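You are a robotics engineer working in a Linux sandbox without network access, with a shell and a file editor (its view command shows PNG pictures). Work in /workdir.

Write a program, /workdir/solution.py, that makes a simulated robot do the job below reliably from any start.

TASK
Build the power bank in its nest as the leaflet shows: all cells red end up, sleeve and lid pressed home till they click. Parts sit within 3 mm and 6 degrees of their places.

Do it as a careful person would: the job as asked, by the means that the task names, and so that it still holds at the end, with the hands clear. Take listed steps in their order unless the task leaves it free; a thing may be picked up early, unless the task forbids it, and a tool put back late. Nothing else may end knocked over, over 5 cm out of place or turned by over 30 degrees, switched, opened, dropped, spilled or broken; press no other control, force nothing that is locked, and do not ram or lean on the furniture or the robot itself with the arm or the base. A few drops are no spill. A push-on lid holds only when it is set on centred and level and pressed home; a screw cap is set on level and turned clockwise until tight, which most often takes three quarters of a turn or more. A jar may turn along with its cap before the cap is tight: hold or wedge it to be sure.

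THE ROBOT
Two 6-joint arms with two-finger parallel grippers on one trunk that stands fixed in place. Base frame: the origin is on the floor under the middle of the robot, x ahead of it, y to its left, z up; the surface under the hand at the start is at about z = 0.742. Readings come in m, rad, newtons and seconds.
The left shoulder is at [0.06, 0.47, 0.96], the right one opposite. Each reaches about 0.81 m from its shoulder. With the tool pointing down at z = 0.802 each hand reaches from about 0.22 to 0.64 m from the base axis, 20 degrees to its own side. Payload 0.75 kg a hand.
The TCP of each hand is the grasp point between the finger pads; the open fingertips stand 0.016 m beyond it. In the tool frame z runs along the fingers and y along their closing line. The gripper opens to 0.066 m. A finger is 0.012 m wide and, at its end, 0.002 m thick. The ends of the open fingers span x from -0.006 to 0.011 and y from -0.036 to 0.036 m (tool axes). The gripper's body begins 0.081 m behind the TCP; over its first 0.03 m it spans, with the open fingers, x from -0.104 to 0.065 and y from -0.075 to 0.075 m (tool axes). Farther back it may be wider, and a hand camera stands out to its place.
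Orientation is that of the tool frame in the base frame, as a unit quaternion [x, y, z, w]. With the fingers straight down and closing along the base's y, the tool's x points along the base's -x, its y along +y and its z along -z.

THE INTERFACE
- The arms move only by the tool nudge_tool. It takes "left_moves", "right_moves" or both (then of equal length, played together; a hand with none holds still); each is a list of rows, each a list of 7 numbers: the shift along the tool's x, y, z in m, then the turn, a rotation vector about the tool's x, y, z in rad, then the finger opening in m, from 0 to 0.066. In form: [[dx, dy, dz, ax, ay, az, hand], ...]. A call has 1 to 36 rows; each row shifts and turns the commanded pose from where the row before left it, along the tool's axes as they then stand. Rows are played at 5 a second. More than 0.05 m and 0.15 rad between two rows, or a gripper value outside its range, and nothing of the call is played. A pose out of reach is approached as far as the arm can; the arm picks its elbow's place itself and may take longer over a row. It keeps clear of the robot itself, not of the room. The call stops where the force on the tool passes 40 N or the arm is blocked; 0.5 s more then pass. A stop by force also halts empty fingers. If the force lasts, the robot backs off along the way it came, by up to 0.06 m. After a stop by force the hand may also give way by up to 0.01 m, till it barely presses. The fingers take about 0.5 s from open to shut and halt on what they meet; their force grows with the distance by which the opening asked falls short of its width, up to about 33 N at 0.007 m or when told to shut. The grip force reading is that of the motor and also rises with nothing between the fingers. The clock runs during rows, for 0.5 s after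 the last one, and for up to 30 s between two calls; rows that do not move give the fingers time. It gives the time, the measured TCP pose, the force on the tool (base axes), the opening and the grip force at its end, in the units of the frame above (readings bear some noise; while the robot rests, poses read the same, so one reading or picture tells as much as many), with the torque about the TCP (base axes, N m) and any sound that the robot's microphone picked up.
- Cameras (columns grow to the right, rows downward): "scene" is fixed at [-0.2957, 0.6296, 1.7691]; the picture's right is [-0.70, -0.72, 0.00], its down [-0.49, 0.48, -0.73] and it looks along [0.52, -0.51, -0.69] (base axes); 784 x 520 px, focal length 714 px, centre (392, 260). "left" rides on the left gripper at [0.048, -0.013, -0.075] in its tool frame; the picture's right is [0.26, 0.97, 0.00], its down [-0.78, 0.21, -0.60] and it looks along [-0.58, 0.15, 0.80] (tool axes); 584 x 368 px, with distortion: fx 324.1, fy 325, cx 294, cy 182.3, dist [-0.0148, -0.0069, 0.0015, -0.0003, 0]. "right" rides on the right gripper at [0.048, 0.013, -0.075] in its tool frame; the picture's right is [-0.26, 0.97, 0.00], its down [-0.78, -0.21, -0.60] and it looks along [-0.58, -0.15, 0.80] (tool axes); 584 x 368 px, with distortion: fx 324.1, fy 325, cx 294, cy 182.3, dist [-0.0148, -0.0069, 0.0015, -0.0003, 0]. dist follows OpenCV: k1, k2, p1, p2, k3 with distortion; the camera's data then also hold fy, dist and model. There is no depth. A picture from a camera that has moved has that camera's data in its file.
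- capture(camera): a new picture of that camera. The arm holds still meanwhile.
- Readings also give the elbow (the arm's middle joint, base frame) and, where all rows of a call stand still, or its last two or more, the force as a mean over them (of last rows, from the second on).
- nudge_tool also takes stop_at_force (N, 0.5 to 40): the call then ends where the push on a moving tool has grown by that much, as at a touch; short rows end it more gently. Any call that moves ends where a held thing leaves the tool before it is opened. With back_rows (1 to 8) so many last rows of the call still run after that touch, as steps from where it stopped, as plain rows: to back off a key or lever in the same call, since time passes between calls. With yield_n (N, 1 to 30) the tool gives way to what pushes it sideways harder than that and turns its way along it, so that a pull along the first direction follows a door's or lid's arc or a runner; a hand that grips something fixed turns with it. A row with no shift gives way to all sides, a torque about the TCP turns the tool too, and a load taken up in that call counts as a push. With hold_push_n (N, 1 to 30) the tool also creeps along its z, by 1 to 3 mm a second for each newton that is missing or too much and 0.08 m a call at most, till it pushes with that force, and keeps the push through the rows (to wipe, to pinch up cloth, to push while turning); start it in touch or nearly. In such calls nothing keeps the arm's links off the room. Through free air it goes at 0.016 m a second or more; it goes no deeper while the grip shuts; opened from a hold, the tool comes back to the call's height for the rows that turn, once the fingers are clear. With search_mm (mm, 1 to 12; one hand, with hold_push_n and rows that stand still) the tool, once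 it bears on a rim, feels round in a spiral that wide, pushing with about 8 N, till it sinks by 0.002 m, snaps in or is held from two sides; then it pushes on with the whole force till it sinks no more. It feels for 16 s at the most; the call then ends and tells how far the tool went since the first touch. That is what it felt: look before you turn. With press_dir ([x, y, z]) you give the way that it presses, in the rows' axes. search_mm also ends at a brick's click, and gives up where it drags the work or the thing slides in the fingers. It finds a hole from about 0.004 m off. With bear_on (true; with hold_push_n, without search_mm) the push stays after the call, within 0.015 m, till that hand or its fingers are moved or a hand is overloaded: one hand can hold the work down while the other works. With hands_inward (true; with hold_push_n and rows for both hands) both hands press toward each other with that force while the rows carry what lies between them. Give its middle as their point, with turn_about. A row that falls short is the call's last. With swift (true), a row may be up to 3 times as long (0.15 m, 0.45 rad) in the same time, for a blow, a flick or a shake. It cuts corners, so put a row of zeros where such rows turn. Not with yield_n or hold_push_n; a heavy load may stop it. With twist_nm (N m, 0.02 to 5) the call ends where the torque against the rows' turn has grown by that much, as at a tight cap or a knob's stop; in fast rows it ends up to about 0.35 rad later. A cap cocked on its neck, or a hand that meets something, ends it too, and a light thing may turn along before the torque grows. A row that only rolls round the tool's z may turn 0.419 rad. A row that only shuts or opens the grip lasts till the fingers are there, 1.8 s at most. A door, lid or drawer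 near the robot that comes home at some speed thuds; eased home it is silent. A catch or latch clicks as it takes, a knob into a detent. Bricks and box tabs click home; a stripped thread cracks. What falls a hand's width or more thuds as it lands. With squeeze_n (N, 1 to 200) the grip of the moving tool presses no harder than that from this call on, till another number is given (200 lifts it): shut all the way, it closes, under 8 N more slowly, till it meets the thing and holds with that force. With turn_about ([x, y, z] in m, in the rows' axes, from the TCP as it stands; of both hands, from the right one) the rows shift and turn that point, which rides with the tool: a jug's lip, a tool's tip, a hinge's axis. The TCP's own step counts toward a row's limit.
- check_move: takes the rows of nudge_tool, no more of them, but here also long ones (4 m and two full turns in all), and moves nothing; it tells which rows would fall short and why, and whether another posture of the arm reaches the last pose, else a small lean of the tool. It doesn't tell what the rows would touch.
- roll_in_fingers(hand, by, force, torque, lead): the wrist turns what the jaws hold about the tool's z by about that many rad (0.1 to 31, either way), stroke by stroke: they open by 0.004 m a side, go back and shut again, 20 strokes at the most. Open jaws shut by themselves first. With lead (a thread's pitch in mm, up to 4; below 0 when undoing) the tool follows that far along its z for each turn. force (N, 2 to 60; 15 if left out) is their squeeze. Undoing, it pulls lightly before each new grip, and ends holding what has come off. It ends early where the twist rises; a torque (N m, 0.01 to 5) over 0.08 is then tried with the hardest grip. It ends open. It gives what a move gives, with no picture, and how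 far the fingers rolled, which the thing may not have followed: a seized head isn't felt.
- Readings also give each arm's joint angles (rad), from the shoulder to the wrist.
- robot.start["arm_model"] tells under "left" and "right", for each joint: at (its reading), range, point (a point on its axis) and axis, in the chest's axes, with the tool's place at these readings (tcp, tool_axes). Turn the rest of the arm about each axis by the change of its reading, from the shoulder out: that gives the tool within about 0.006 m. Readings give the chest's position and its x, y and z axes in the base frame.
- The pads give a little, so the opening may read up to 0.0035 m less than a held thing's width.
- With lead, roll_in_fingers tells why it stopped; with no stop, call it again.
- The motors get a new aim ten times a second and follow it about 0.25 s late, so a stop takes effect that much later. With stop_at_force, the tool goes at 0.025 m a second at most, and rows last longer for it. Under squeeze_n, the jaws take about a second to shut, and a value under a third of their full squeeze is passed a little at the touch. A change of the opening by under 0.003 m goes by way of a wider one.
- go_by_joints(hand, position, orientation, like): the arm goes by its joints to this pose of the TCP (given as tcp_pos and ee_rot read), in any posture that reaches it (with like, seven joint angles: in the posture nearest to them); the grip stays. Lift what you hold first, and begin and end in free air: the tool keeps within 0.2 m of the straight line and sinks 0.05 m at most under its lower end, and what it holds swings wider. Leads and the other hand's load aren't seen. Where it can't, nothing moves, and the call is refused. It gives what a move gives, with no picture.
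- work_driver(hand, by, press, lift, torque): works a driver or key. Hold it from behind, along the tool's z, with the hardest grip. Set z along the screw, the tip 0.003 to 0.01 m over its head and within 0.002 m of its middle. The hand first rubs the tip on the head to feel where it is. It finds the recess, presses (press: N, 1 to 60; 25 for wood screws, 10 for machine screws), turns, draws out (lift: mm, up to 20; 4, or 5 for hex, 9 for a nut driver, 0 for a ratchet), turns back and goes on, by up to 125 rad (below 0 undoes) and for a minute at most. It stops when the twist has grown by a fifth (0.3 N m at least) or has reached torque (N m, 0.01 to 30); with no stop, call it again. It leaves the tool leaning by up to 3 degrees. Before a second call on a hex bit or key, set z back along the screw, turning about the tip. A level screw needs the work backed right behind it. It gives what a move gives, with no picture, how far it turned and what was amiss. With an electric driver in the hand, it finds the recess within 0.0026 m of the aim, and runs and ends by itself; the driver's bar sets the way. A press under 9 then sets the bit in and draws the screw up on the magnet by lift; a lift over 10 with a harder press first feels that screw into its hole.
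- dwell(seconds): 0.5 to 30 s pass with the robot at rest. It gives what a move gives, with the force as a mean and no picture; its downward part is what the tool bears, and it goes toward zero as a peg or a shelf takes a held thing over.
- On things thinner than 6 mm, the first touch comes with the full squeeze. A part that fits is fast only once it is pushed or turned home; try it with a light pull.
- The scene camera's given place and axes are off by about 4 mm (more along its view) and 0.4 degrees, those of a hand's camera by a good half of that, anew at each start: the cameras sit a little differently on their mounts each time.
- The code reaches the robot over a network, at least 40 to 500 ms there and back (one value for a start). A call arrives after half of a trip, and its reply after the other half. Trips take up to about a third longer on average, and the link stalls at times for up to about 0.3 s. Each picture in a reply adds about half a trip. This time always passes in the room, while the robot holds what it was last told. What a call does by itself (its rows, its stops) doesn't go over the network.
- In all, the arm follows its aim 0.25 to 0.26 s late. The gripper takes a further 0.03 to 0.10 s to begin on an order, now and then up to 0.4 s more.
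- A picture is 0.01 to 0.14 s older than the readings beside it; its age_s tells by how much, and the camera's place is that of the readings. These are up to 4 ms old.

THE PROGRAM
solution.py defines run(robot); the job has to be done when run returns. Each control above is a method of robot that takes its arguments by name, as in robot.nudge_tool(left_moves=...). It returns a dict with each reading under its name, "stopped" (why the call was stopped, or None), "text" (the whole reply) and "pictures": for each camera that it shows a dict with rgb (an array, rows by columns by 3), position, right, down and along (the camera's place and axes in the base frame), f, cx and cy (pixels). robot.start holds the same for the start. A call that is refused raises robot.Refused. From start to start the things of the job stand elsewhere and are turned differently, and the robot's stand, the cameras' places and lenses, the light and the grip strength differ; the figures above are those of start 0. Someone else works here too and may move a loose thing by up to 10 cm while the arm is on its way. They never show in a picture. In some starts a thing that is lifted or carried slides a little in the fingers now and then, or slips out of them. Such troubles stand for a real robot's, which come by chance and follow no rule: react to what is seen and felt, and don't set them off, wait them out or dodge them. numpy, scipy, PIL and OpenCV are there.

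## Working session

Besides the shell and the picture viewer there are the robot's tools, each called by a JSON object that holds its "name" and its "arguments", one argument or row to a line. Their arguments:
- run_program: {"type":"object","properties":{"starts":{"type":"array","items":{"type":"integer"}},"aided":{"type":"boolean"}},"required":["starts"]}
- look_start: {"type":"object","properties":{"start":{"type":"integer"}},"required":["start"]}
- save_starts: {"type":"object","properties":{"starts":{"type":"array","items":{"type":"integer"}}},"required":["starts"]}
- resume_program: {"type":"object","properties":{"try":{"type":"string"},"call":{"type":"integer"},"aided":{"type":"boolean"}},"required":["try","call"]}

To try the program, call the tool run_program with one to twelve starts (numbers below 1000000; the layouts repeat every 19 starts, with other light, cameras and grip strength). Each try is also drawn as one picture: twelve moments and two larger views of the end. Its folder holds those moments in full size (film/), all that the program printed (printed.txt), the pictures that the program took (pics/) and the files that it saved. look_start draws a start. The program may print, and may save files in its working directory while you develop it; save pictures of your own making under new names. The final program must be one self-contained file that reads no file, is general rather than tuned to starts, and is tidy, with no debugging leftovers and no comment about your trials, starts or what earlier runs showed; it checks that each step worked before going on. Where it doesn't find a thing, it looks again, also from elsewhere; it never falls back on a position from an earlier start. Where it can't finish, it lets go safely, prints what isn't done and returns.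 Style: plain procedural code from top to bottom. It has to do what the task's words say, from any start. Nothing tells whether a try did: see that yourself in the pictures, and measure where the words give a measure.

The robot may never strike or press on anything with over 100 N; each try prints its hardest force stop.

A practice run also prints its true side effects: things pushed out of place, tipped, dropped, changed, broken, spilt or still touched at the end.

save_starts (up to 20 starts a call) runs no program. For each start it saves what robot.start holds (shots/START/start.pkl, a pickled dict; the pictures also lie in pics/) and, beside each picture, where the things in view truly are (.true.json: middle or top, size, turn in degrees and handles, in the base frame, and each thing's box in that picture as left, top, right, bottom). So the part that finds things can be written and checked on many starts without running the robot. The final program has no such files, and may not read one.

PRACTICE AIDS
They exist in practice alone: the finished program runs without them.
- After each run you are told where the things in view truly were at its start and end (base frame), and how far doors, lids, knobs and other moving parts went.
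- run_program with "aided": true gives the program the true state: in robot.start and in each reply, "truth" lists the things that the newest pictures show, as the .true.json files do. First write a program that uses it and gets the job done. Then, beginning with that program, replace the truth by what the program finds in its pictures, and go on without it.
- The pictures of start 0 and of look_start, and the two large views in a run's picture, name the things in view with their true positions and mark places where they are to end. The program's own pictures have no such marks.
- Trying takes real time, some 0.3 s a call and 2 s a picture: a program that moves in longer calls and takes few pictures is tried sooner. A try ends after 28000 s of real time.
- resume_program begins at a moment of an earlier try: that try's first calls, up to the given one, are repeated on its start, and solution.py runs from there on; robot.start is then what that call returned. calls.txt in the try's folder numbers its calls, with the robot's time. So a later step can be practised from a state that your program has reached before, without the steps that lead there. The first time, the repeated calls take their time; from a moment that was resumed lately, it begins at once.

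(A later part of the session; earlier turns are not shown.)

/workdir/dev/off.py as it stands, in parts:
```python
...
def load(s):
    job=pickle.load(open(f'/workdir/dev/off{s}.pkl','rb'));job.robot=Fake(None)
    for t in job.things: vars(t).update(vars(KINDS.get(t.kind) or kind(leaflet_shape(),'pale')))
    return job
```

{"name": "run_program", "arguments": {
  "starts": [192,193,194,195,196,197,198,199,200,201]
}}

```text
start 192: the program ran to its end; ended at 963 s after 753 calls; force stops 0; side effects: none; picture: runs/096_start192/film.png
truly, at the start (base frame, m): bottom cap middle [0.326, -0.039, 0.749], turned 22.0 degrees; green contact board middle [0.465, -0.22, 0.756], turned -90.0 degrees; cell cage middle [0.445, 0.407, 0.782], turned 91.0 degrees; cell middle [0.379, 0.336, 0.774], turned 134.0 degrees; cell middle [0.561, 0.253, 0.772], turned 169.0 degrees; cell middle [0.465, 0.215, 0.779], turned -10.0 degrees; cell middle [0.516, 0.182, 0.774], turned 95.0 degrees; cell middle [0.353, 0.045, 0.774], turned 109.0 degrees; cell middle [0.363, -0.142, 0.774], turned -126.0 degrees; blue contact board middle [0.465, -0.32, 0.759], turned -90.0 degrees; red control board middle [0.465, -0.42, 0.76], turned -90.0 degrees; power button middle [0.353, -0.194, 0.748], turned 164.0 degrees; sleeve middle [0.334, -0.413, 0.781], turned -106.0 degrees; port lid middle [0.352, -0.306, 0.749], turned 157.0 degrees; cell stand middle [0.465, 0.195, 0.753], turned -90.0 degrees; board rest middle [0.465, -0.32, 0.748], turned -90.0 degrees
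truly, at the end (base frame, m): bottom cap middle [0.45, -0.05, 0.755], turned 90.0 degrees; red control board middle [0.451, -0.049, 0.836], turned -90.0 degrees; power button middle [0.44, -0.05, 0.84], turned -10.0 degrees; sleeve middle [0.45, -0.05, 0.795], turned 90.0 degrees; port lid middle [0.45, -0.05, 0.837], turned -90.0 degrees; board rest middle [0.465, -0.32, 0.748], turned -90.0 degrees; charger middle [0.293, -0.725, 0.753], turned -90.0 degrees; boxed phone middle [0.17, -0.725, 0.75], turned -88.0 degrees; cable box middle [0.39, -0.725, 0.749], turned -92.0 degrees; cell stand middle [0.464, 0.195, 0.753], turned -90.0 degrees
The power bank is built; sleeve and lid have clicked.

start 193: the program ran to its end; ended at 1837 s after 1139 calls; force stops 2, the hardest at 42 N; side effects: none; picture: runs/096_start193/film.png
truly, at the start (base frame, m): bottom cap middle [0.389, 0.126, 0.749], turned -121.0 degrees; green contact board middle [0.514, -0.225, 0.756], turned -94.0 degrees; cell cage middle [0.385, 0.392, 0.782], turned -170.0 degrees; cell middle [0.603, 0.346, 0.749], turned -93.0 degrees; cell middle [0.447, 0.31, 0.774], turned -27.0 degrees; cell middle [0.611, 0.234, 0.749], turned 93.0 degrees; cell middle [0.519, 0.161, 0.779], turned 30.0 degrees; cell middle [0.543, 0.017, 0.756], turned -103.0 degrees; cell middle [0.503, -0.039, 0.781], turned 166.0 degrees; blue contact board middle [0.508, -0.325, 0.759], turned -94.0 degrees; red control board middle [0.502, -0.425, 0.76], turned -94.0 degrees; power button middle [0.435, -0.264, 0.748], turned -80.0 degrees; sleeve middle [0.38, -0.367, 0.781], turned -52.0 degrees; port lid middle [0.375, -0.034, 0.749], turned -89.0 degrees; board rest middle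 [0.508, -0.325, 0.748], turned -94.0 degrees; leaflet middle [0.668, -0.026, 0.873], turned -91.0 degrees
truly, at the end (base frame, m): bottom cap middle [0.501, -0.049, 0.755], turned -90.0 degrees; red control board middle [0.501, -0.049, 0.836], turned 90.0 degrees; power button middle [0.512, -0.049, 0.84], turned 50.0 degrees; sleeve middle [0.501, -0.049, 0.795], turned -91.0 degrees; port lid middle [0.501, -0.049, 0.837], turned 89.0 degrees; board rest middle [0.508, -0.325, 0.748], turned -94.0 degrees; charger middle [0.343, -0.725, 0.753], turned -90.0 degrees; boxed phone middle [0.22, -0.725, 0.75], turned -88.0 degrees; cable box middle [0.44, -0.725, 0.749], turned -92.0 degrees; cell stand middle [0.52, 0.181, 0.753], turned -90.0 degrees
Setback: the left arm did not get there (stopped in row 1 (left hand): the force on the tool passed its limit at 42 N (the readings are from after the stop); the commanded pose is now the measured one).
Setback: the left arm did not get there (stopped in row 1 (left hand): the force on the tool passed its limit at 40 N (the readings are from after the stop); the commanded pose is now the measured one).
Setback: the cage is not where it was.
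Setback: the cage does not sit in its place.
The power bank is built; sleeve and lid have clicked.

start 194: the program ran to its end; ended at 960 s after 764 calls; force stops 0; side effects: none; picture: runs/096_start194/film.png
truly, at the start (base frame, m): bottom cap middle [0.348, 0.08, 0.749], turned -175.0 degrees; green contact board middle [0.46, -0.214, 0.756], turned -87.0 degrees; cell cage middle [0.351, 0.298, 0.782], turned -160.0 degrees; cell middle [0.605, 0.341, 0.772], turned -56.0 degrees; cell middle [0.465, 0.305, 0.779], turned -50.0 degrees; cell middle [0.282, 0.234, 0.774], turned 79.0 degrees; cell middle [0.392, 0.187, 0.774], turned -22.0 degrees; cell middle [0.283, 0.153, 0.774], turned 177.0 degrees; cell middle [0.302, -0.025, 0.774], turned -118.0 degrees; blue contact board middle [0.466, -0.313, 0.759], turned -87.0 degrees; red control board middle [0.472, -0.413, 0.76], turned -87.0 degrees; power button middle [0.317, -0.395, 0.748], turned -179.0 degrees; sleeve middle [0.34, -0.288, 0.781], turned 173.0 degrees; port lid middle [0.341, -0.14, 0.749], turned 29.0 degrees; leaflet middle [0.624, 0.0, 0.873], turned -90.0 degrees; board rest middle [0.466, -0.313, 0.748], turned -87.0 degrees
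truly, at the end (base frame, m): bottom cap middle [0.45, 0.0, 0.755], turned -90.0 degrees; red control board middle [0.449, 0.0, 0.836], turned -89.0 degrees; power button middle [0.437, -0.001, 0.84], turned 74.0 degrees; sleeve middle [0.45, 0.0, 0.795], turned 90.0 degrees; port lid middle [0.45, 0.0, 0.837], turned -90.0 degrees; charger middle [0.293, -0.675, 0.753], turned -90.0 degrees; board rest middle [0.466, -0.313, 0.748], turned -87.0 degrees; boxed phone middle [0.17, -0.675, 0.75], turned -88.0 degrees; cable box middle [0.39, -0.675, 0.749], turned -92.0 degrees; cell stand middle [0.464, 0.245, 0.753], turned -89.0 degrees
The power bank is built; sleeve and lid have clicked.

start 195: the program ran to its end; ended at 1073 s after 721 calls; force stops 0; side effects: none; picture: runs/096_start195/film.png
truly, at the start (base frame, m): bottom cap middle [0.307, 0.161, 0.749], turned 101.0 degrees; green contact board middle [0.361, -0.243, 0.756], turned -83.0 degrees; cell cage middle [0.245, 0.004, 0.782], turned -58.0 degrees; cell middle [0.296, 0.282, 0.774], turned 153.0 degrees; cell middle [0.302, 0.233, 0.774], turned -81.0 degrees; cell middle [0.509, 0.237, 0.772], turned 37.0 degrees; cell middle [0.415, 0.175, 0.779], turned 30.0 degrees; cell middle [0.319, 0.023, 0.774], turned -34.0 degrees; cell middle [0.305, -0.097, 0.774], turned 46.0 degrees; blue contact board middle [0.374, -0.342, 0.759], turned -83.0 degrees; red control board middle [0.387, -0.441, 0.76], turned -83.0 degrees; power button middle [0.298, -0.162, 0.748], turned 20.0 degrees; sleeve middle [0.57, -0.382, 0.779], turned 116.0 degrees; port lid middle [0.259, -0.426, 0.749], turned 12.0 degrees; cell stand middle [0.415, 0.195, 0.753], turned -90.0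 degrees; leaflet middle [0.574, -0.05, 0.873], turned -90.0 degrees
truly, at the end (base frame, m): bottom cap middle [0.4, -0.05, 0.755], turned -90.0 degrees; red control board middle [0.4, -0.049, 0.836], turned -90.0 degrees; power button middle [0.388, -0.048, 0.84], turned 117.0 degrees; sleeve middle [0.4, -0.05, 0.795], turned -90.0 degrees; port lid middle [0.4, -0.05, 0.837], turned -90.0 degrees; board rest middle [0.374, -0.342, 0.748], turned -83.0 degrees; charger middle [0.243, -0.725, 0.753], turned -90.0 degrees; cable box middle [0.34, -0.725, 0.749], turned -92.0 degrees; cell stand middle [0.415, 0.195, 0.753], turned -90.0 degrees; boxed phone middle [0.12, -0.725, 0.75], turned -88.0 degrees; divider middle [0.282, 0.805, 0.787], turned 0.0 degrees; divider middle [0.25, 0.805, 0.787], turned 0.0 degrees; divider middle [0.312, 0.805, 0.787], turned 0.0 degrees; divider middle [0.346, 0.805, 0.787], turned 0.0 degrees; divider stand middle [0.265, 0.805, 0.753], turned -90.0 degrees
Setback: the green does not sit in its place.
The power bank is built; sleeve and lid have clicked.

start 196: the program ran to its end; ended at 1080 s after 745 calls; force stops 0; side effects: none; picture: runs/096_start196/film.png
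truly, at the start (base frame, m): bottom cap middle [0.381, 0.144, 0.749], turned -37.0 degrees; green contact board middle [0.464, -0.216, 0.756], turned -87.0 degrees; cell cage middle [0.37, 0.306, 0.782], turned 65.0 degrees; cell middle [0.297, 0.27, 0.774], turned -86.0 degrees; cell middle [0.633, 0.286, 0.772], turned 39.0 degrees; cell middle [0.465, 0.265, 0.779], turned -10.0 degrees; cell middle [0.465, 0.225, 0.779], turned 30.0 degrees; cell middle [0.465, 0.185, 0.779], turned 70.0 degrees; cell middle [0.325, 0.064, 0.774], turned -103.0 degrees; blue contact board middle [0.47, -0.316, 0.759], turned -87.0 degrees; red control board middle [0.476, -0.416, 0.76], turned -87.0 degrees; power button middle [0.357, -0.003, 0.748], turned 52.0 degrees; sleeve middle [0.321, -0.328, 0.781], turned -161.0 degrees; port lid middle [0.333, -0.127, 0.749], turned 110.0 degrees; cell stand middle [0.465, 0.245, 0.753], turned -90.0 degrees; leaflet middle [0.632, 0.0, 0.873], turned -90.0 degrees
truly, at the end (base frame, m): bottom cap middle [0.45, 0.0, 0.755], turned 90.0 degrees; red control board middle [0.45, 0.002, 0.836], turned -90.0 degrees; power button middle [0.438, 0.001, 0.84], turned 38.0 degrees; sleeve middle [0.45, 0.0, 0.795], turned 90.0 degrees; port lid middle [0.45, 0.0, 0.837], turned -90.0 degrees; charger middle [0.293, -0.675, 0.753], turned -90.0 degrees; board rest middle [0.47, -0.316, 0.748], turned -87.0 degrees; boxed phone middle [0.17, -0.675, 0.75], turned -88.0 degrees; cable box middle [0.39, -0.675, 0.749], turned -92.0 degrees; cell stand middle [0.464, 0.246, 0.753], turned -90.0 degrees
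The power bank is built; sleeve and lid have clicked.

start 197: the program ran to its end; ended at 1235 s after 845 calls; force stops 0; side effects: none; picture: runs/096_start197/film.png
truly, at the start (base frame, m): bottom cap middle [0.319, -0.029, 0.749], turned 151.0 degrees; green contact board middle [0.465, -0.17, 0.756], turned -90.0 degrees; cell cage middle [0.395, 0.305, 0.782], turned 103.0 degrees; cell middle [0.449, 0.414, 0.774], turned 38.0 degrees; cell middle [0.553, 0.339, 0.749], turned 87.0 degrees; cell middle [0.358, 0.229, 0.774], turned -162.0 degrees; cell middle [0.468, 0.201, 0.779], turned 32.0 degrees; cell middle [0.355, 0.106, 0.774], turned 59.0 degrees; cell middle [0.398, 0.079, 0.774], turned -38.0 degrees; blue contact board middle [0.465, -0.27, 0.759], turned -90.0 degrees; red control board middle [0.465, -0.37, 0.76], turned -90.0 degrees; power button middle [0.374, -0.232, 0.748], turned 152.0 degrees; sleeve middle [0.341, -0.374, 0.781], turned -165.0 degrees; port lid middle [0.361, -0.16, 0.749], turned 107.0 degrees; cell stand middle [0.467, 0.221, 0.753], turned -88.0 degrees; board rest middle [0.465, -0.27, 0.748], turned -90.0 degrees
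truly, at the end (base frame, m): bottom cap middle [0.45, 0.0, 0.755], turned 90.0 degrees; red control board middle [0.45, 0.0, 0.836], turned -89.0 degrees; power button middle [0.439, -0.001, 0.84], turned -102.0 degrees; sleeve middle [0.45, 0.0, 0.795], turned 90.0 degrees; port lid middle [0.45, 0.0, 0.837], turned -90.0 degrees; charger middle [0.293, -0.675, 0.753], turned -90.0 degrees; boxed phone middle [0.17, -0.675, 0.75], turned -88.0 degrees; cable box middle [0.39, -0.675, 0.749], turned -92.0 degrees; board rest middle [0.465, -0.27, 0.748], turned -90.0 degrees; cell stand middle [0.466, 0.221, 0.753], turned -88.0 degrees
Setback: the green does not sit in its place.
The power bank is built; sleeve and lid have clicked.

start 198: the program ran to its end; ended at 952 s after 783 calls; force stops 0; side effects: none; picture: runs/096_start198/film.png
truly, at the start (base frame, m): bottom cap middle [0.367, 0.374, 0.749], turned -179.0 degrees; green contact board middle [0.444, -0.153, 0.756], turned -93.0 degrees; cell cage middle [0.341, 0.153, 0.782], turned 174.0 degrees; cell middle [0.608, 0.377, 0.772], turned -45.0 degrees; cell middle [0.345, 0.312, 0.774], turned 64.0 degrees; cell middle [0.397, 0.29, 0.774], turned -68.0 degrees; cell middle [0.461, 0.211, 0.779], turned 31.0 degrees; cell middle [0.498, 0.077, 0.774], turned -96.0 degrees; cell middle [0.306, 0.038, 0.774], turned 36.0 degrees; blue contact board middle [0.438, -0.252, 0.759], turned -93.0 degrees; red control board middle [0.432, -0.352, 0.76], turned -93.0 degrees; power button middle [0.515, -0.3, 0.748], turned 126.0 degrees; sleeve middle [0.334, -0.147, 0.781], turned 58.0 degrees; port lid middle [0.369, 0.027, 0.749], turned 84.0 degrees; cell stand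 middle [0.46, 0.231, 0.753], turned -89.0 degrees; leaflet middle [0.627, -0.004, 0.873], turned -90.0 degrees
truly, at the end (base frame, m): bottom cap middle [0.45, 0.0, 0.755], turned -90.0 degrees; red control board middle [0.45, 0.0, 0.836], turned -89.0 degrees; power button middle [0.438, 0.0, 0.84], turned 57.0 degrees; sleeve middle [0.45, 0.0, 0.795], turned -89.0 degrees; port lid middle [0.45, 0.0, 0.837], turned -89.0 degrees; charger middle [0.293, -0.675, 0.753], turned -90.0 degrees; cable box middle [0.39, -0.675, 0.749], turned -92.0 degrees; board rest middle [0.438, -0.252, 0.748], turned -93.0 degrees; cell stand middle [0.459, 0.232, 0.753], turned -90.0 degrees
The power bank is built; sleeve and lid have clicked.

start 199: the program ran to its end; ended at 1274 s after 861 calls; force stops 0; side effects: none; picture: runs/096_start199/film.png
truly, at the start (base frame, m): bottom cap middle [0.378, -0.061, 0.749], turned -129.0 degrees; green contact board middle [0.498, -0.159, 0.756], turned -91.0 degrees; cell cage middle [0.372, 0.233, 0.782], turned 145.0 degrees; cell middle [0.58, 0.351, 0.772], turned -129.0 degrees; cell middle [0.415, 0.375, 0.774], turned 138.0 degrees; cell middle [0.502, 0.258, 0.779], turned -3.0 degrees; cell middle [0.506, 0.218, 0.779], turned 37.0 degrees; cell middle [0.345, 0.125, 0.774], turned 86.0 degrees; cell middle [0.437, 0.157, 0.774], turned 18.0 degrees; blue contact board middle [0.496, -0.259, 0.759], turned -91.0 degrees; red control board middle [0.495, -0.359, 0.76], turned -91.0 degrees; power button middle [0.363, -0.297, 0.748], turned -25.0 degrees; sleeve middle [0.42, -0.448, 0.781], turned -2.0 degrees; port lid middle [0.372, -0.204, 0.749], turned -122.0 degrees; board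 rest middle [0.496, -0.259, 0.748], turned -91.0 degrees; cell stand middle [0.504, 0.238, 0.753], turned -83.0 degrees
truly, at the end (base frame, m): bottom cap middle [0.5, 0.0, 0.755], turned -90.0 degrees; red control board middle [0.502, 0.001, 0.836], turned -90.0 degrees; power button middle [0.489, 0.001, 0.84], turned -172.0 degrees; sleeve middle [0.5, 0.0, 0.795], turned -90.0 degrees; port lid middle [0.5, 0.0, 0.837], turned -90.0 degrees; charger middle [0.343, -0.675, 0.753], turned -90.0 degrees; boxed phone middle [0.22, -0.675, 0.75], turned -88.0 degrees; cable box middle [0.44, -0.675, 0.749], turned -92.0 degrees; board rest middle [0.496, -0.259, 0.748], turned -91.0 degrees; cell stand middle [0.502, 0.239, 0.753], turned -83.0 degrees
Setback: the sleeve does not go down.
The power bank is built; sleeve and lid have clicked.

start 200: the program ran to its end; ended at 973 s after 755 calls; force stops 0; side effects: none; picture: runs/096_start200/film.png
truly, at the start (base frame, m): bottom cap middle [0.408, 0.102, 0.749], turned -59.0 degrees; green contact board middle [0.511, -0.262, 0.756], turned -88.0 degrees; cell cage middle [0.403, -0.097, 0.782], turned -100.0 degrees; cell middle [0.451, 0.326, 0.774], turned 41.0 degrees; cell middle [0.517, 0.207, 0.779], turned -46.0 degrees; cell middle [0.403, 0.209, 0.774], turned 28.0 degrees; cell middle [0.523, 0.128, 0.779], turned 34.0 degrees; cell middle [0.431, 0.005, 0.774], turned -50.0 degrees; cell middle [0.374, -0.172, 0.774], turned 123.0 degrees; blue contact board middle [0.514, -0.362, 0.759], turned -88.0 degrees; red control board middle [0.517, -0.462, 0.76], turned -88.0 degrees; power button middle [0.427, -0.173, 0.748], turned 152.0 degrees; sleeve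 middle [0.391, -0.382, 0.781], turned 44.0 degrees; port lid middle [0.452, -0.59, 0.748], turned 131.0 degrees; cell stand middle [0.522, 0.148, 0.753], turned -86.0 degrees; board rest middle [0.514, -0.362, 0.748], turned -88.0 degrees
truly, at the end (base frame, m): bottom cap middle [0.5, -0.1, 0.755], turned 90.0 degrees; green contact board middle [0.5, -0.1, 0.757], turned -90.0 degrees; cell cage middle [0.5, -0.101, 0.797], turned -90.0 degrees; cell middle [0.489, -0.078, 0.791], turned 115.0 degrees; cell middle [0.512, -0.101, 0.791], turned -34.0 degrees; cell middle [0.511, -0.123, 0.791], turned 75.0 degrees; cell middle [0.489, -0.1, 0.791], turned -14.0 degrees; cell middle [0.511, -0.079, 0.791], turned -56.0 degrees; cell middle [0.489, -0.123, 0.791], turned 19.0 degrees; blue contact board middle [0.501, -0.101, 0.827], turned -89.0 degrees; red control board middle [0.5, -0.101, 0.836], turned -88.0 degrees; power button middle [0.488, -0.101, 0.84], turned 69.0 degrees; sleeve middle [0.5, -0.1, 0.795], turned -90.0 degrees; port lid middle [0.5, -0.1, 0.839], turned -90.0 degrees; board rest middle [0.514, -0.362, 0.748], turned -88.0 degrees; divider middle [0.286, 0.755, 0.787], turned 0.0 degrees
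Setback: the cage is not where it was.
The power bank is built; sleeve and lid have clicked.

start 201: the program ran to its end; ended at 914 s after 728 calls; force stops 0; side effects: none; picture: runs/096_start201/film.png
truly, at the start (base frame, m): bottom cap middle [0.351, -0.169, 0.749], turned 156.0 degrees; green contact board middle [0.466, -0.207, 0.756], turned -90.0 degrees; cell cage middle [0.596, 0.358, 0.78], turned 39.0 degrees; cell middle [0.384, 0.383, 0.774], turned 2.0 degrees; cell middle [0.38, 0.254, 0.774], turned 91.0 degrees; cell middle [0.572, 0.246, 0.772], turned -178.0 degrees; cell middle [0.338, 0.146, 0.774], turned 29.0 degrees; cell middle [0.396, 0.128, 0.774], turned 176.0 degrees; cell middle [0.332, 0.042, 0.774], turned -18.0 degrees; blue contact board middle [0.466, -0.307, 0.759], turned -90.0 degrees; red control board middle [0.465, -0.407, 0.76], turned -90.0 degrees; power button middle [0.437, -0.089, 0.748], turned 2.0 degrees; sleeve middle [0.325, -0.448, 0.781], turned 17.0 degrees; port lid middle [0.318, -0.334, 0.749], turned -85.0 degrees; board rest middle [0.466, -0.307, 0.748], turned -90.0 degrees; cell stand middle [0.465, 0.245, 0.753], turned -90.0 degrees
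truly, at the end (base frame, m): bottom cap middle [0.45, 0.0, 0.755], turned 91.0 degrees; red control board middle [0.45, -0.001, 0.836], turned -91.0 degrees; power button middle [0.438, -0.001, 0.84], turned -45.0 degrees; sleeve middle [0.45, 0.0, 0.795], turned -89.0 degrees; port lid middle [0.45, 0.0, 0.837], turned -90.0 degrees; charger middle [0.293, -0.675, 0.753], turned -90.0 degrees; board rest middle [0.466, -0.307, 0.748], turned -90.0 degrees; boxed phone middle [0.17, -0.675, 0.75], turned -88.0 degrees; cable box middle [0.39, -0.675, 0.749], turned -92.0 degrees; cell stand middle [0.465, 0.245, 0.753], turned -90.0 degrees
The power bank is built; sleeve and lid have clicked.
```

```bash
cd /workdir && cmp solution.py bak/final_4.py && ls runs/096_start193 runs/096_start193/film && cat runs/096_start193/printed.txt && grep -n -i "stop" runs/096_start193/calls.txt | grep -v stop_at_force | head
```

```text
runs/096_start193:
calls.txt
film
film.png
pics
printed.txt
solution.py

runs/096_start193/film:
00_0s.png
01_54s.png
02_93s.png
03_159s.png
04_275s.png
05_436s.png
06_608s.png
07_849s.png
08_1046s.png
09_1286s.png
10_1503s.png
11_1837s.png
Setback: the left arm did not get there (stopped in row 1 (left hand): the force on the tool passed its limit at 42 N (the readings are from after the stop); the commanded pose is now the measured one).
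Setback: the left arm did not get there (stopped in row 1 (left hand): the force on the tool passed its limit at 40 N (the readings are from after the stop); the commanded pose is now the measured one).
Setback: the cage is not where it was.
Setback: the cage does not sit in its place.
The power bank is built; sleeve and lid have clicked.
```

View /workdir/runs/096_start193/film.png

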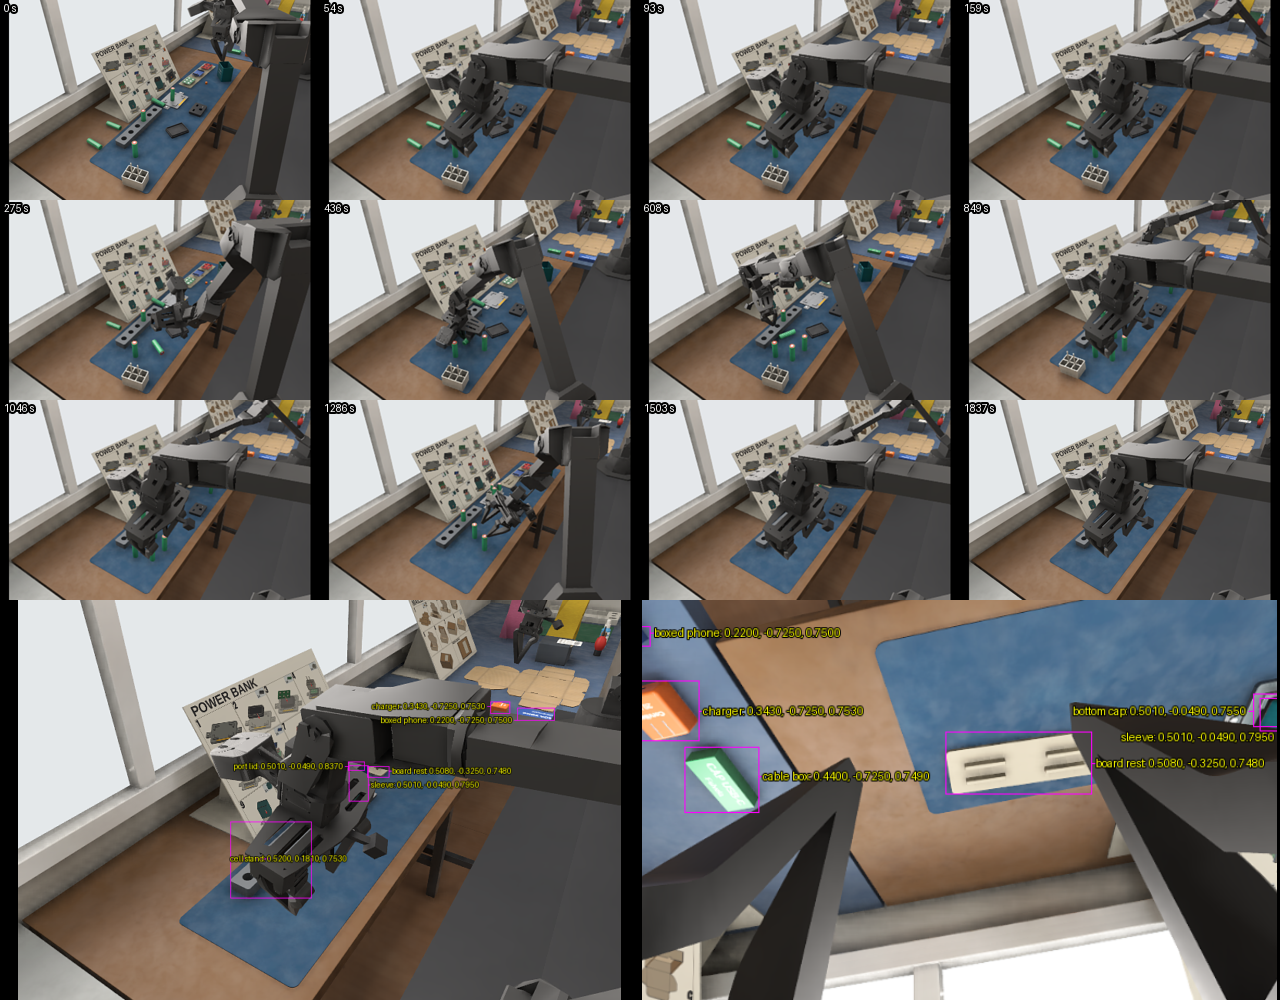

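View /workdir/runs/096_start200/film.png

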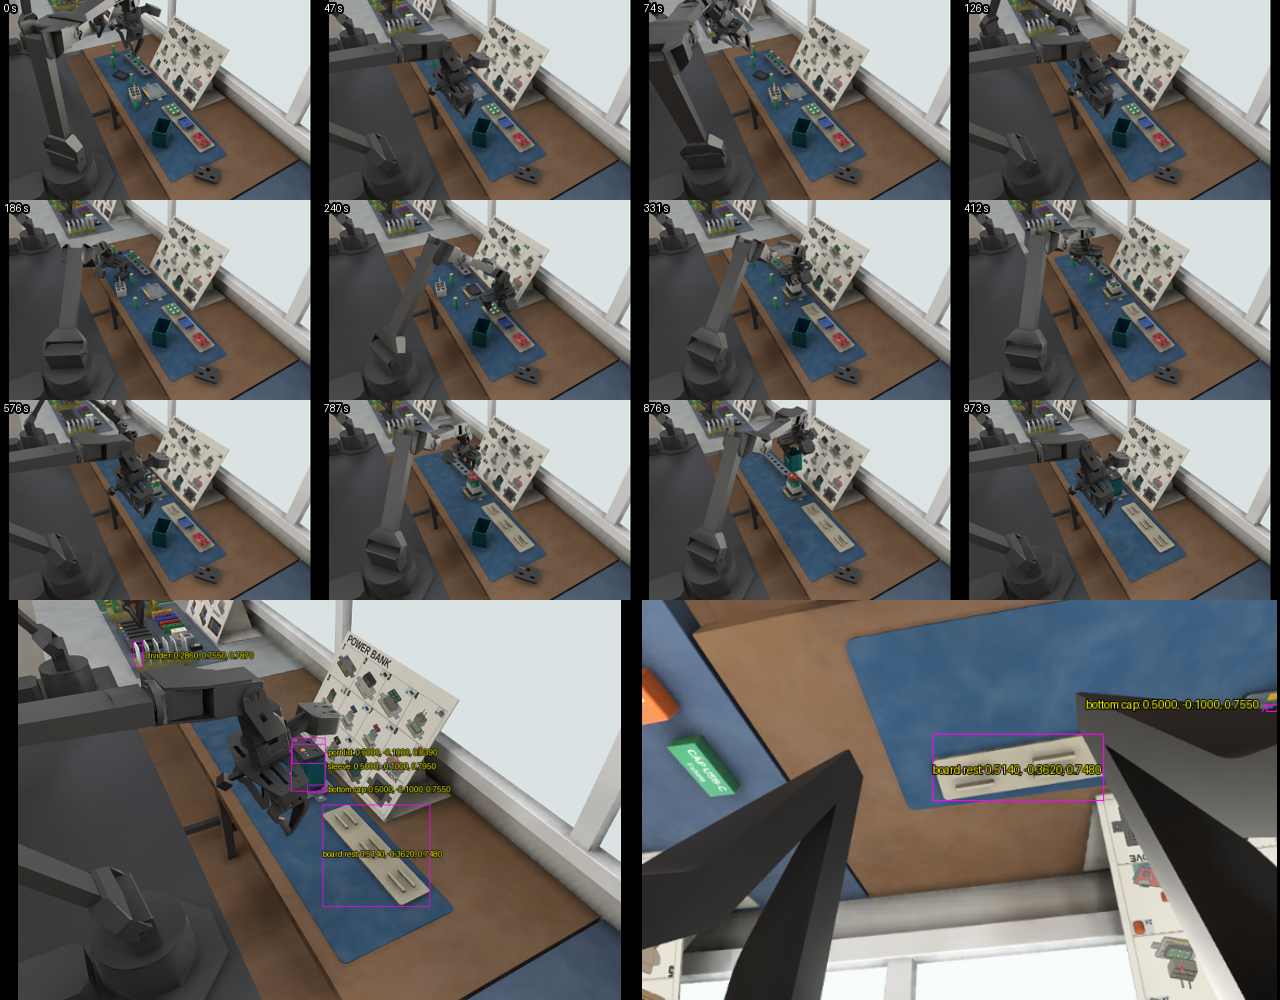

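```bash
cd /workdir && sed -n 1,40p solution.py && grep -n "^def " solution.py | tail -32 && ls runs/096_start193/pics | wc -l && ls runs/096_start193/pics | tail -5 && tail -5 runs/096_start193/calls.txt | cut -c1-250
```

```text
"""Builds the power bank in its nest: cap, green board, cage, six cells, blue board, red board,
button, sleeve and lid, in the leaflet's order.

Things are found by laying their known shapes onto the pictures of the hand cameras. The same fits
true up the arms, whose readings are some degrees off. Each part is picked up, checked in the
fingers, lowered into its seat and inspected there; whatever goes amiss is looked at and tried again.
"""

import contextlib
import itertools
from functools import lru_cache
from types import SimpleNamespace as Record

import cv2
import numpy as np
from scipy.linalg import block_diag
from scipy.ndimage import map_coordinates
from scipy.spatial import ConvexHull, KDTree
from scipy.spatial.transform import Rotation

# ----------------------------------------------------------------------------
# Geometry. Poses are 4 x 4 matrices in the base frame, lengths are in metres.
# ----------------------------------------------------------------------------

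MM = 0.001
DEG = np.pi / 180
UP = np.array([0.0, 0.0, 1.0])


def unit(v):
    v = np.asarray(v, float)
    return v / np.maximum(np.linalg.norm(v, axis=-1, keepdims=True), 1e-12)


def turn(rotvec):
    return cv2.Rodrigues(np.asarray(rotvec, float))[0]


def rotvec_of(R):
    return Rotation.from_matrix(R).as_rotvec()
2314:def seats_for(job, sort):
2320:def seat_under(job, thing):
2326:def room_on_mat(job, thing, points):
2338:def spots_for(job, thing, R=np.eye(3), count=12, drop=0.0, cost=0.0):
2356:def tip_overs(job, thing):
2364:def on_nest(job, thing):
2369:def way_for(job, thing, to_seat, obstacles=None):
2394:def way_back(thing):
2399:def way_down(job, thing):
2403:def hindrance(job, leg):
2412:def cheapest(legs):
2416:def next_leg(job, sort):
2437:def sits_in(thing, T, place):
2445:def face_top(job, thing):
2449:def inspect(job, arm, thing, place):
2471:def hangs_by_its_rim(thing):
2476:def carry(job, leg):
2501:def settle(job, sort):
2520:def square_up(job, board, button):
2544:def clutter_on_mat(job):
2553:def way_out(job, thing):
2579:def is_threaded(job, thing):
2585:def work_loose(job, sort):
2596:def get_ready(job):
2611:def make_fast(job):
2626:def built_things(job):
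2630:def knocked_off(job):
2646:def build_in(job, sort):
2685:def stands_in_nest(job):
2698:def finish(job):
2709:def build(job):
2722:def run(robot):
394
982_right.png
986_right.json
986_right.png
998_right.json
998_right.png
1135 1823.6 s nudge_tool
1136 1829.5 s nudge_tool
1137 1830.5 s go_by_joints
1138 1830.9 s capture
1139 1836.8 s nudge_tool
```

```bash
cd /workdir && sed -n '/^def run(/,$p' solution.py; sed -n '/^def build/,/^def /p' solution.py | head -80; ls dev | head -100
```

```text
def run(robot):
    job = begin(robot)
    survey(job)
    search(job)
    left = build(job)
    finish(job)
    print(f"Not done: {', '.join(left)}." if left else "The power bank is built; sleeve and lid have clicked.")
def build_in(job, sort):
    """Gets one more thing of this sort into its seat, unless the one before has to be done again.
    Tells whether the work can go on."""
    done, clicks, stuck, jammed, job.setbacks = len(built_things(job)), job.clicks, 0, False, 0
    for _ in range(MOST_LEGS):
        leg = None
        try:
            get_ready(job)
            at_hand = any(thing.kind == sort and not thing.built for thing in known(job))
            search(job, 8 if at_hand and job.named["nest"].pose is not None else 30)
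            if job.named["nest"].pose is None:
                return False
            if job.setbacks and knocked_off(job):
                return True
            if job.setbacks % 4 == 3 or jammed and job.clicks == clicks or not settle(job, sort):
                leg = next_leg(job, sort)
                stuck = 0 if leg else stuck + 1
                if not leg:
                    work_loose(job, sort)
                    raise Trouble(f"no way is found to take the {sort} to its place")
                carry(job, leg)
            if sort == "button" and job.named[sort].built:
                square_up(job, job.named["red"], job.named[sort])
        except Trouble as trouble:
            print(f"Setback: {trouble}.")
            job.setbacks += 1
            for thing in loose_things(job):
                if thing is leg.thing if leg else thing.kind == sort and seat_under(job, thing):
                    unsettle(job, thing)
        if len(built_things(job)) > done:
            if make_fast(job) or job.clicks > clicks:
                return True
            job.named[sort].built, jammed = False, True
            unsettle(job, job.named[sort])
        if stuck > 5:
            break
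    return False


def stands_in_nest(job):
def build(job):
    """Builds the parts in, one after the other; tells what is not done."""
    for _ in range(2 * len(ORDER)):
        if len(built_things(job)) == len(ORDER) or not build_in(job, ORDER[len(built_things(job))]):
            break
    left = list(ORDER[len(built_things(job)):])
    if not left and job.clicks - job.pops < len(LATCHING):
        left.append("a catch has not clicked")
    if not left and not stands_in_nest(job):
        left.append("the bank does not stand true in its nest")
    return left


def run(robot):
an10.py
an11.py
an12.py
an13.py
an14.py
an15.py
an16.py
an5.py
an6.py
an8.py
an9.py
base.py
bench.py
cal0_left.pkl
cal0_right.pkl
ck.py
ckl.py
col.pkl
col.py
col2.py
cu.py
cz.py
deck.pkl
dt.py
dt2.py
dt2_0.pkl
dt2_1.pkl
dt3.py
dt4.py
dt5.py
dt6.py
dt7.py
dt8.py
dt9.py
e1.py
e10.py
e11.py
e12.py
e2.py
e3.py
e4.py
e5.py
e6.py
e7.py
e8.py
e9.py
ed.py
fit2_blue.pkl
fit2_cage.pkl
fit2_cap.pkl
fit2_cell.pkl
fit2_green.pkl
fit2_lid.pkl
fit2_nest.pkl
fit2_red.pkl
fit2_sleeve.pkl
fit_blue.pkl
fit_cage.pkl
fit_cap.pkl
fit_cell.pkl
fit_green.pkl
fit_lid.pkl
fit_nest.pkl
fit_red.pkl
fit_sleeve.pkl
fitfinger.py
fitmodels.py
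fu.py
g.sh
gam.py
gapfit.py
grip.py
h1.py
h2.py
hook.py
jl.py
job0.pkl
job_20.pkl
job_21.pkl
job_22.pkl
job_23.pkl
job_24.pkl
job_26.pkl
job_27.pkl
job_29.pkl
job_32.pkl
job_33.pkl
job_34.pkl
job_36.pkl
joint.py
kin.py
last3.py
leads.py
leaf.py
lib.py
log4.pkl
log5.pkl
maps.py
mc.py
mk.sh
```

```bash
cd /workdir && cat runs/096_start193/pics/998_right.json | head -c 600; echo; cat > /tmp/mont.py <<'EOF'
import json, glob, os, re, cv2, numpy as np
nest = {192:(.45,-.05),193:(.501,-.049),194:(.45,0),195:(.4,-.05),196:(.45,0),197:(.45,0),198:(.45,0),199:(.5,0),200:(.5,-.1),201:(.45,0)}
rows=[]
for s,(x,y) in nest.items():
    fs=sorted(glob.glob(f'runs/096_start{s}/pics/*.png'), key=lambda f:int(os.path.basename(f).split('_')[0]))
    crops=[]
    for f in fs:
        if 'scene' in f: continue
        j=json.load(open(f[:-4]+'.json'))
        p=np.array([x,y,.82])-np.array(j['position'])
        d=p@np.array(j['along'])
        if d<0.06 or d>0.3: continue
        u=j['cx']+j['f']*(p@np.array(j['right']))/d; v=j['cy']+j['f']*(p@np.array(j['down']))/d
        if not(40<u<544 and 30<v<338): continue
        r=int(j['f']*.06/d)
        im=cv2.copyMakeBorder(cv2.imread(f),400,400,400,400,cv2.BORDER_CONSTANT)
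        c=cv2.resize(im[int(v)+400-r:int(v)+400+r,int(u)+400-r:int(u)+400+r],(240,240),interpolation=cv2.INTER_CUBIC)
        hsv=cv2.cvtColor(c,cv2.COLOR_BGR2HSV)
        blue=((hsv[...,0]>108)&(hsv[...,0]<125)&(hsv[...,1]>170)&(hsv[...,2]>70))[50:190,50:190].mean()
        red=(((hsv[...,0]<9)|(hsv[...,0]>172))&(hsv[...,1]>110)&(hsv[...,2]>70)).astype(np.uint8)
        n,l,st,_=cv2.connectedComponentsWithStats(red)
        k=int(((st[1:,4]>60)&(st[1:,4]<1100)).sum()); big=int((st[1:,4]>=1500).sum())
        crops.append((f,c,k,big,blue))
    cand=[i for i,c in enumerate(crops) if c[3]==0 and 5<=c[2]<=8 and i<len(crops)-8]
    six=[i for i in cand if crops[i][2]==6] or cand
    pick=[six[0],six[len(six)//2],six[-1],len(crops)-1]
    out=[]
    for i in pick:
        c=crops[i][1].copy(); cv2.putText(c,f"{s} {os.path.basename(crops[i][0])[:-4]}",(3,14),0,.5,(0,255,255),1); out.append(c)
    rows.append(np.hstack(out))
cv2.imwrite('/tmp/check_a.png',np.vstack(rows[:5])); cv2.imwrite('/tmp/check_b.png',np.vstack(rows[5:]))
EOF
python /tmp/mont.py
```

```text
{"position": [0.5109, -0.0383, 0.9649], "right": [0.9751, -0.2143, -0.0582], "down": [-0.1885, -0.9371, 0.2937], "along": [-0.1175, -0.2754, -0.9542], "f": 324.1, "cx": 294.0, "cy": 182.3, "fy": 325.0, "dist": [-0.0148, -0.0069, 0.0015, -0.0003, 0], "model": "radial", "age_s": 0.032}
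```

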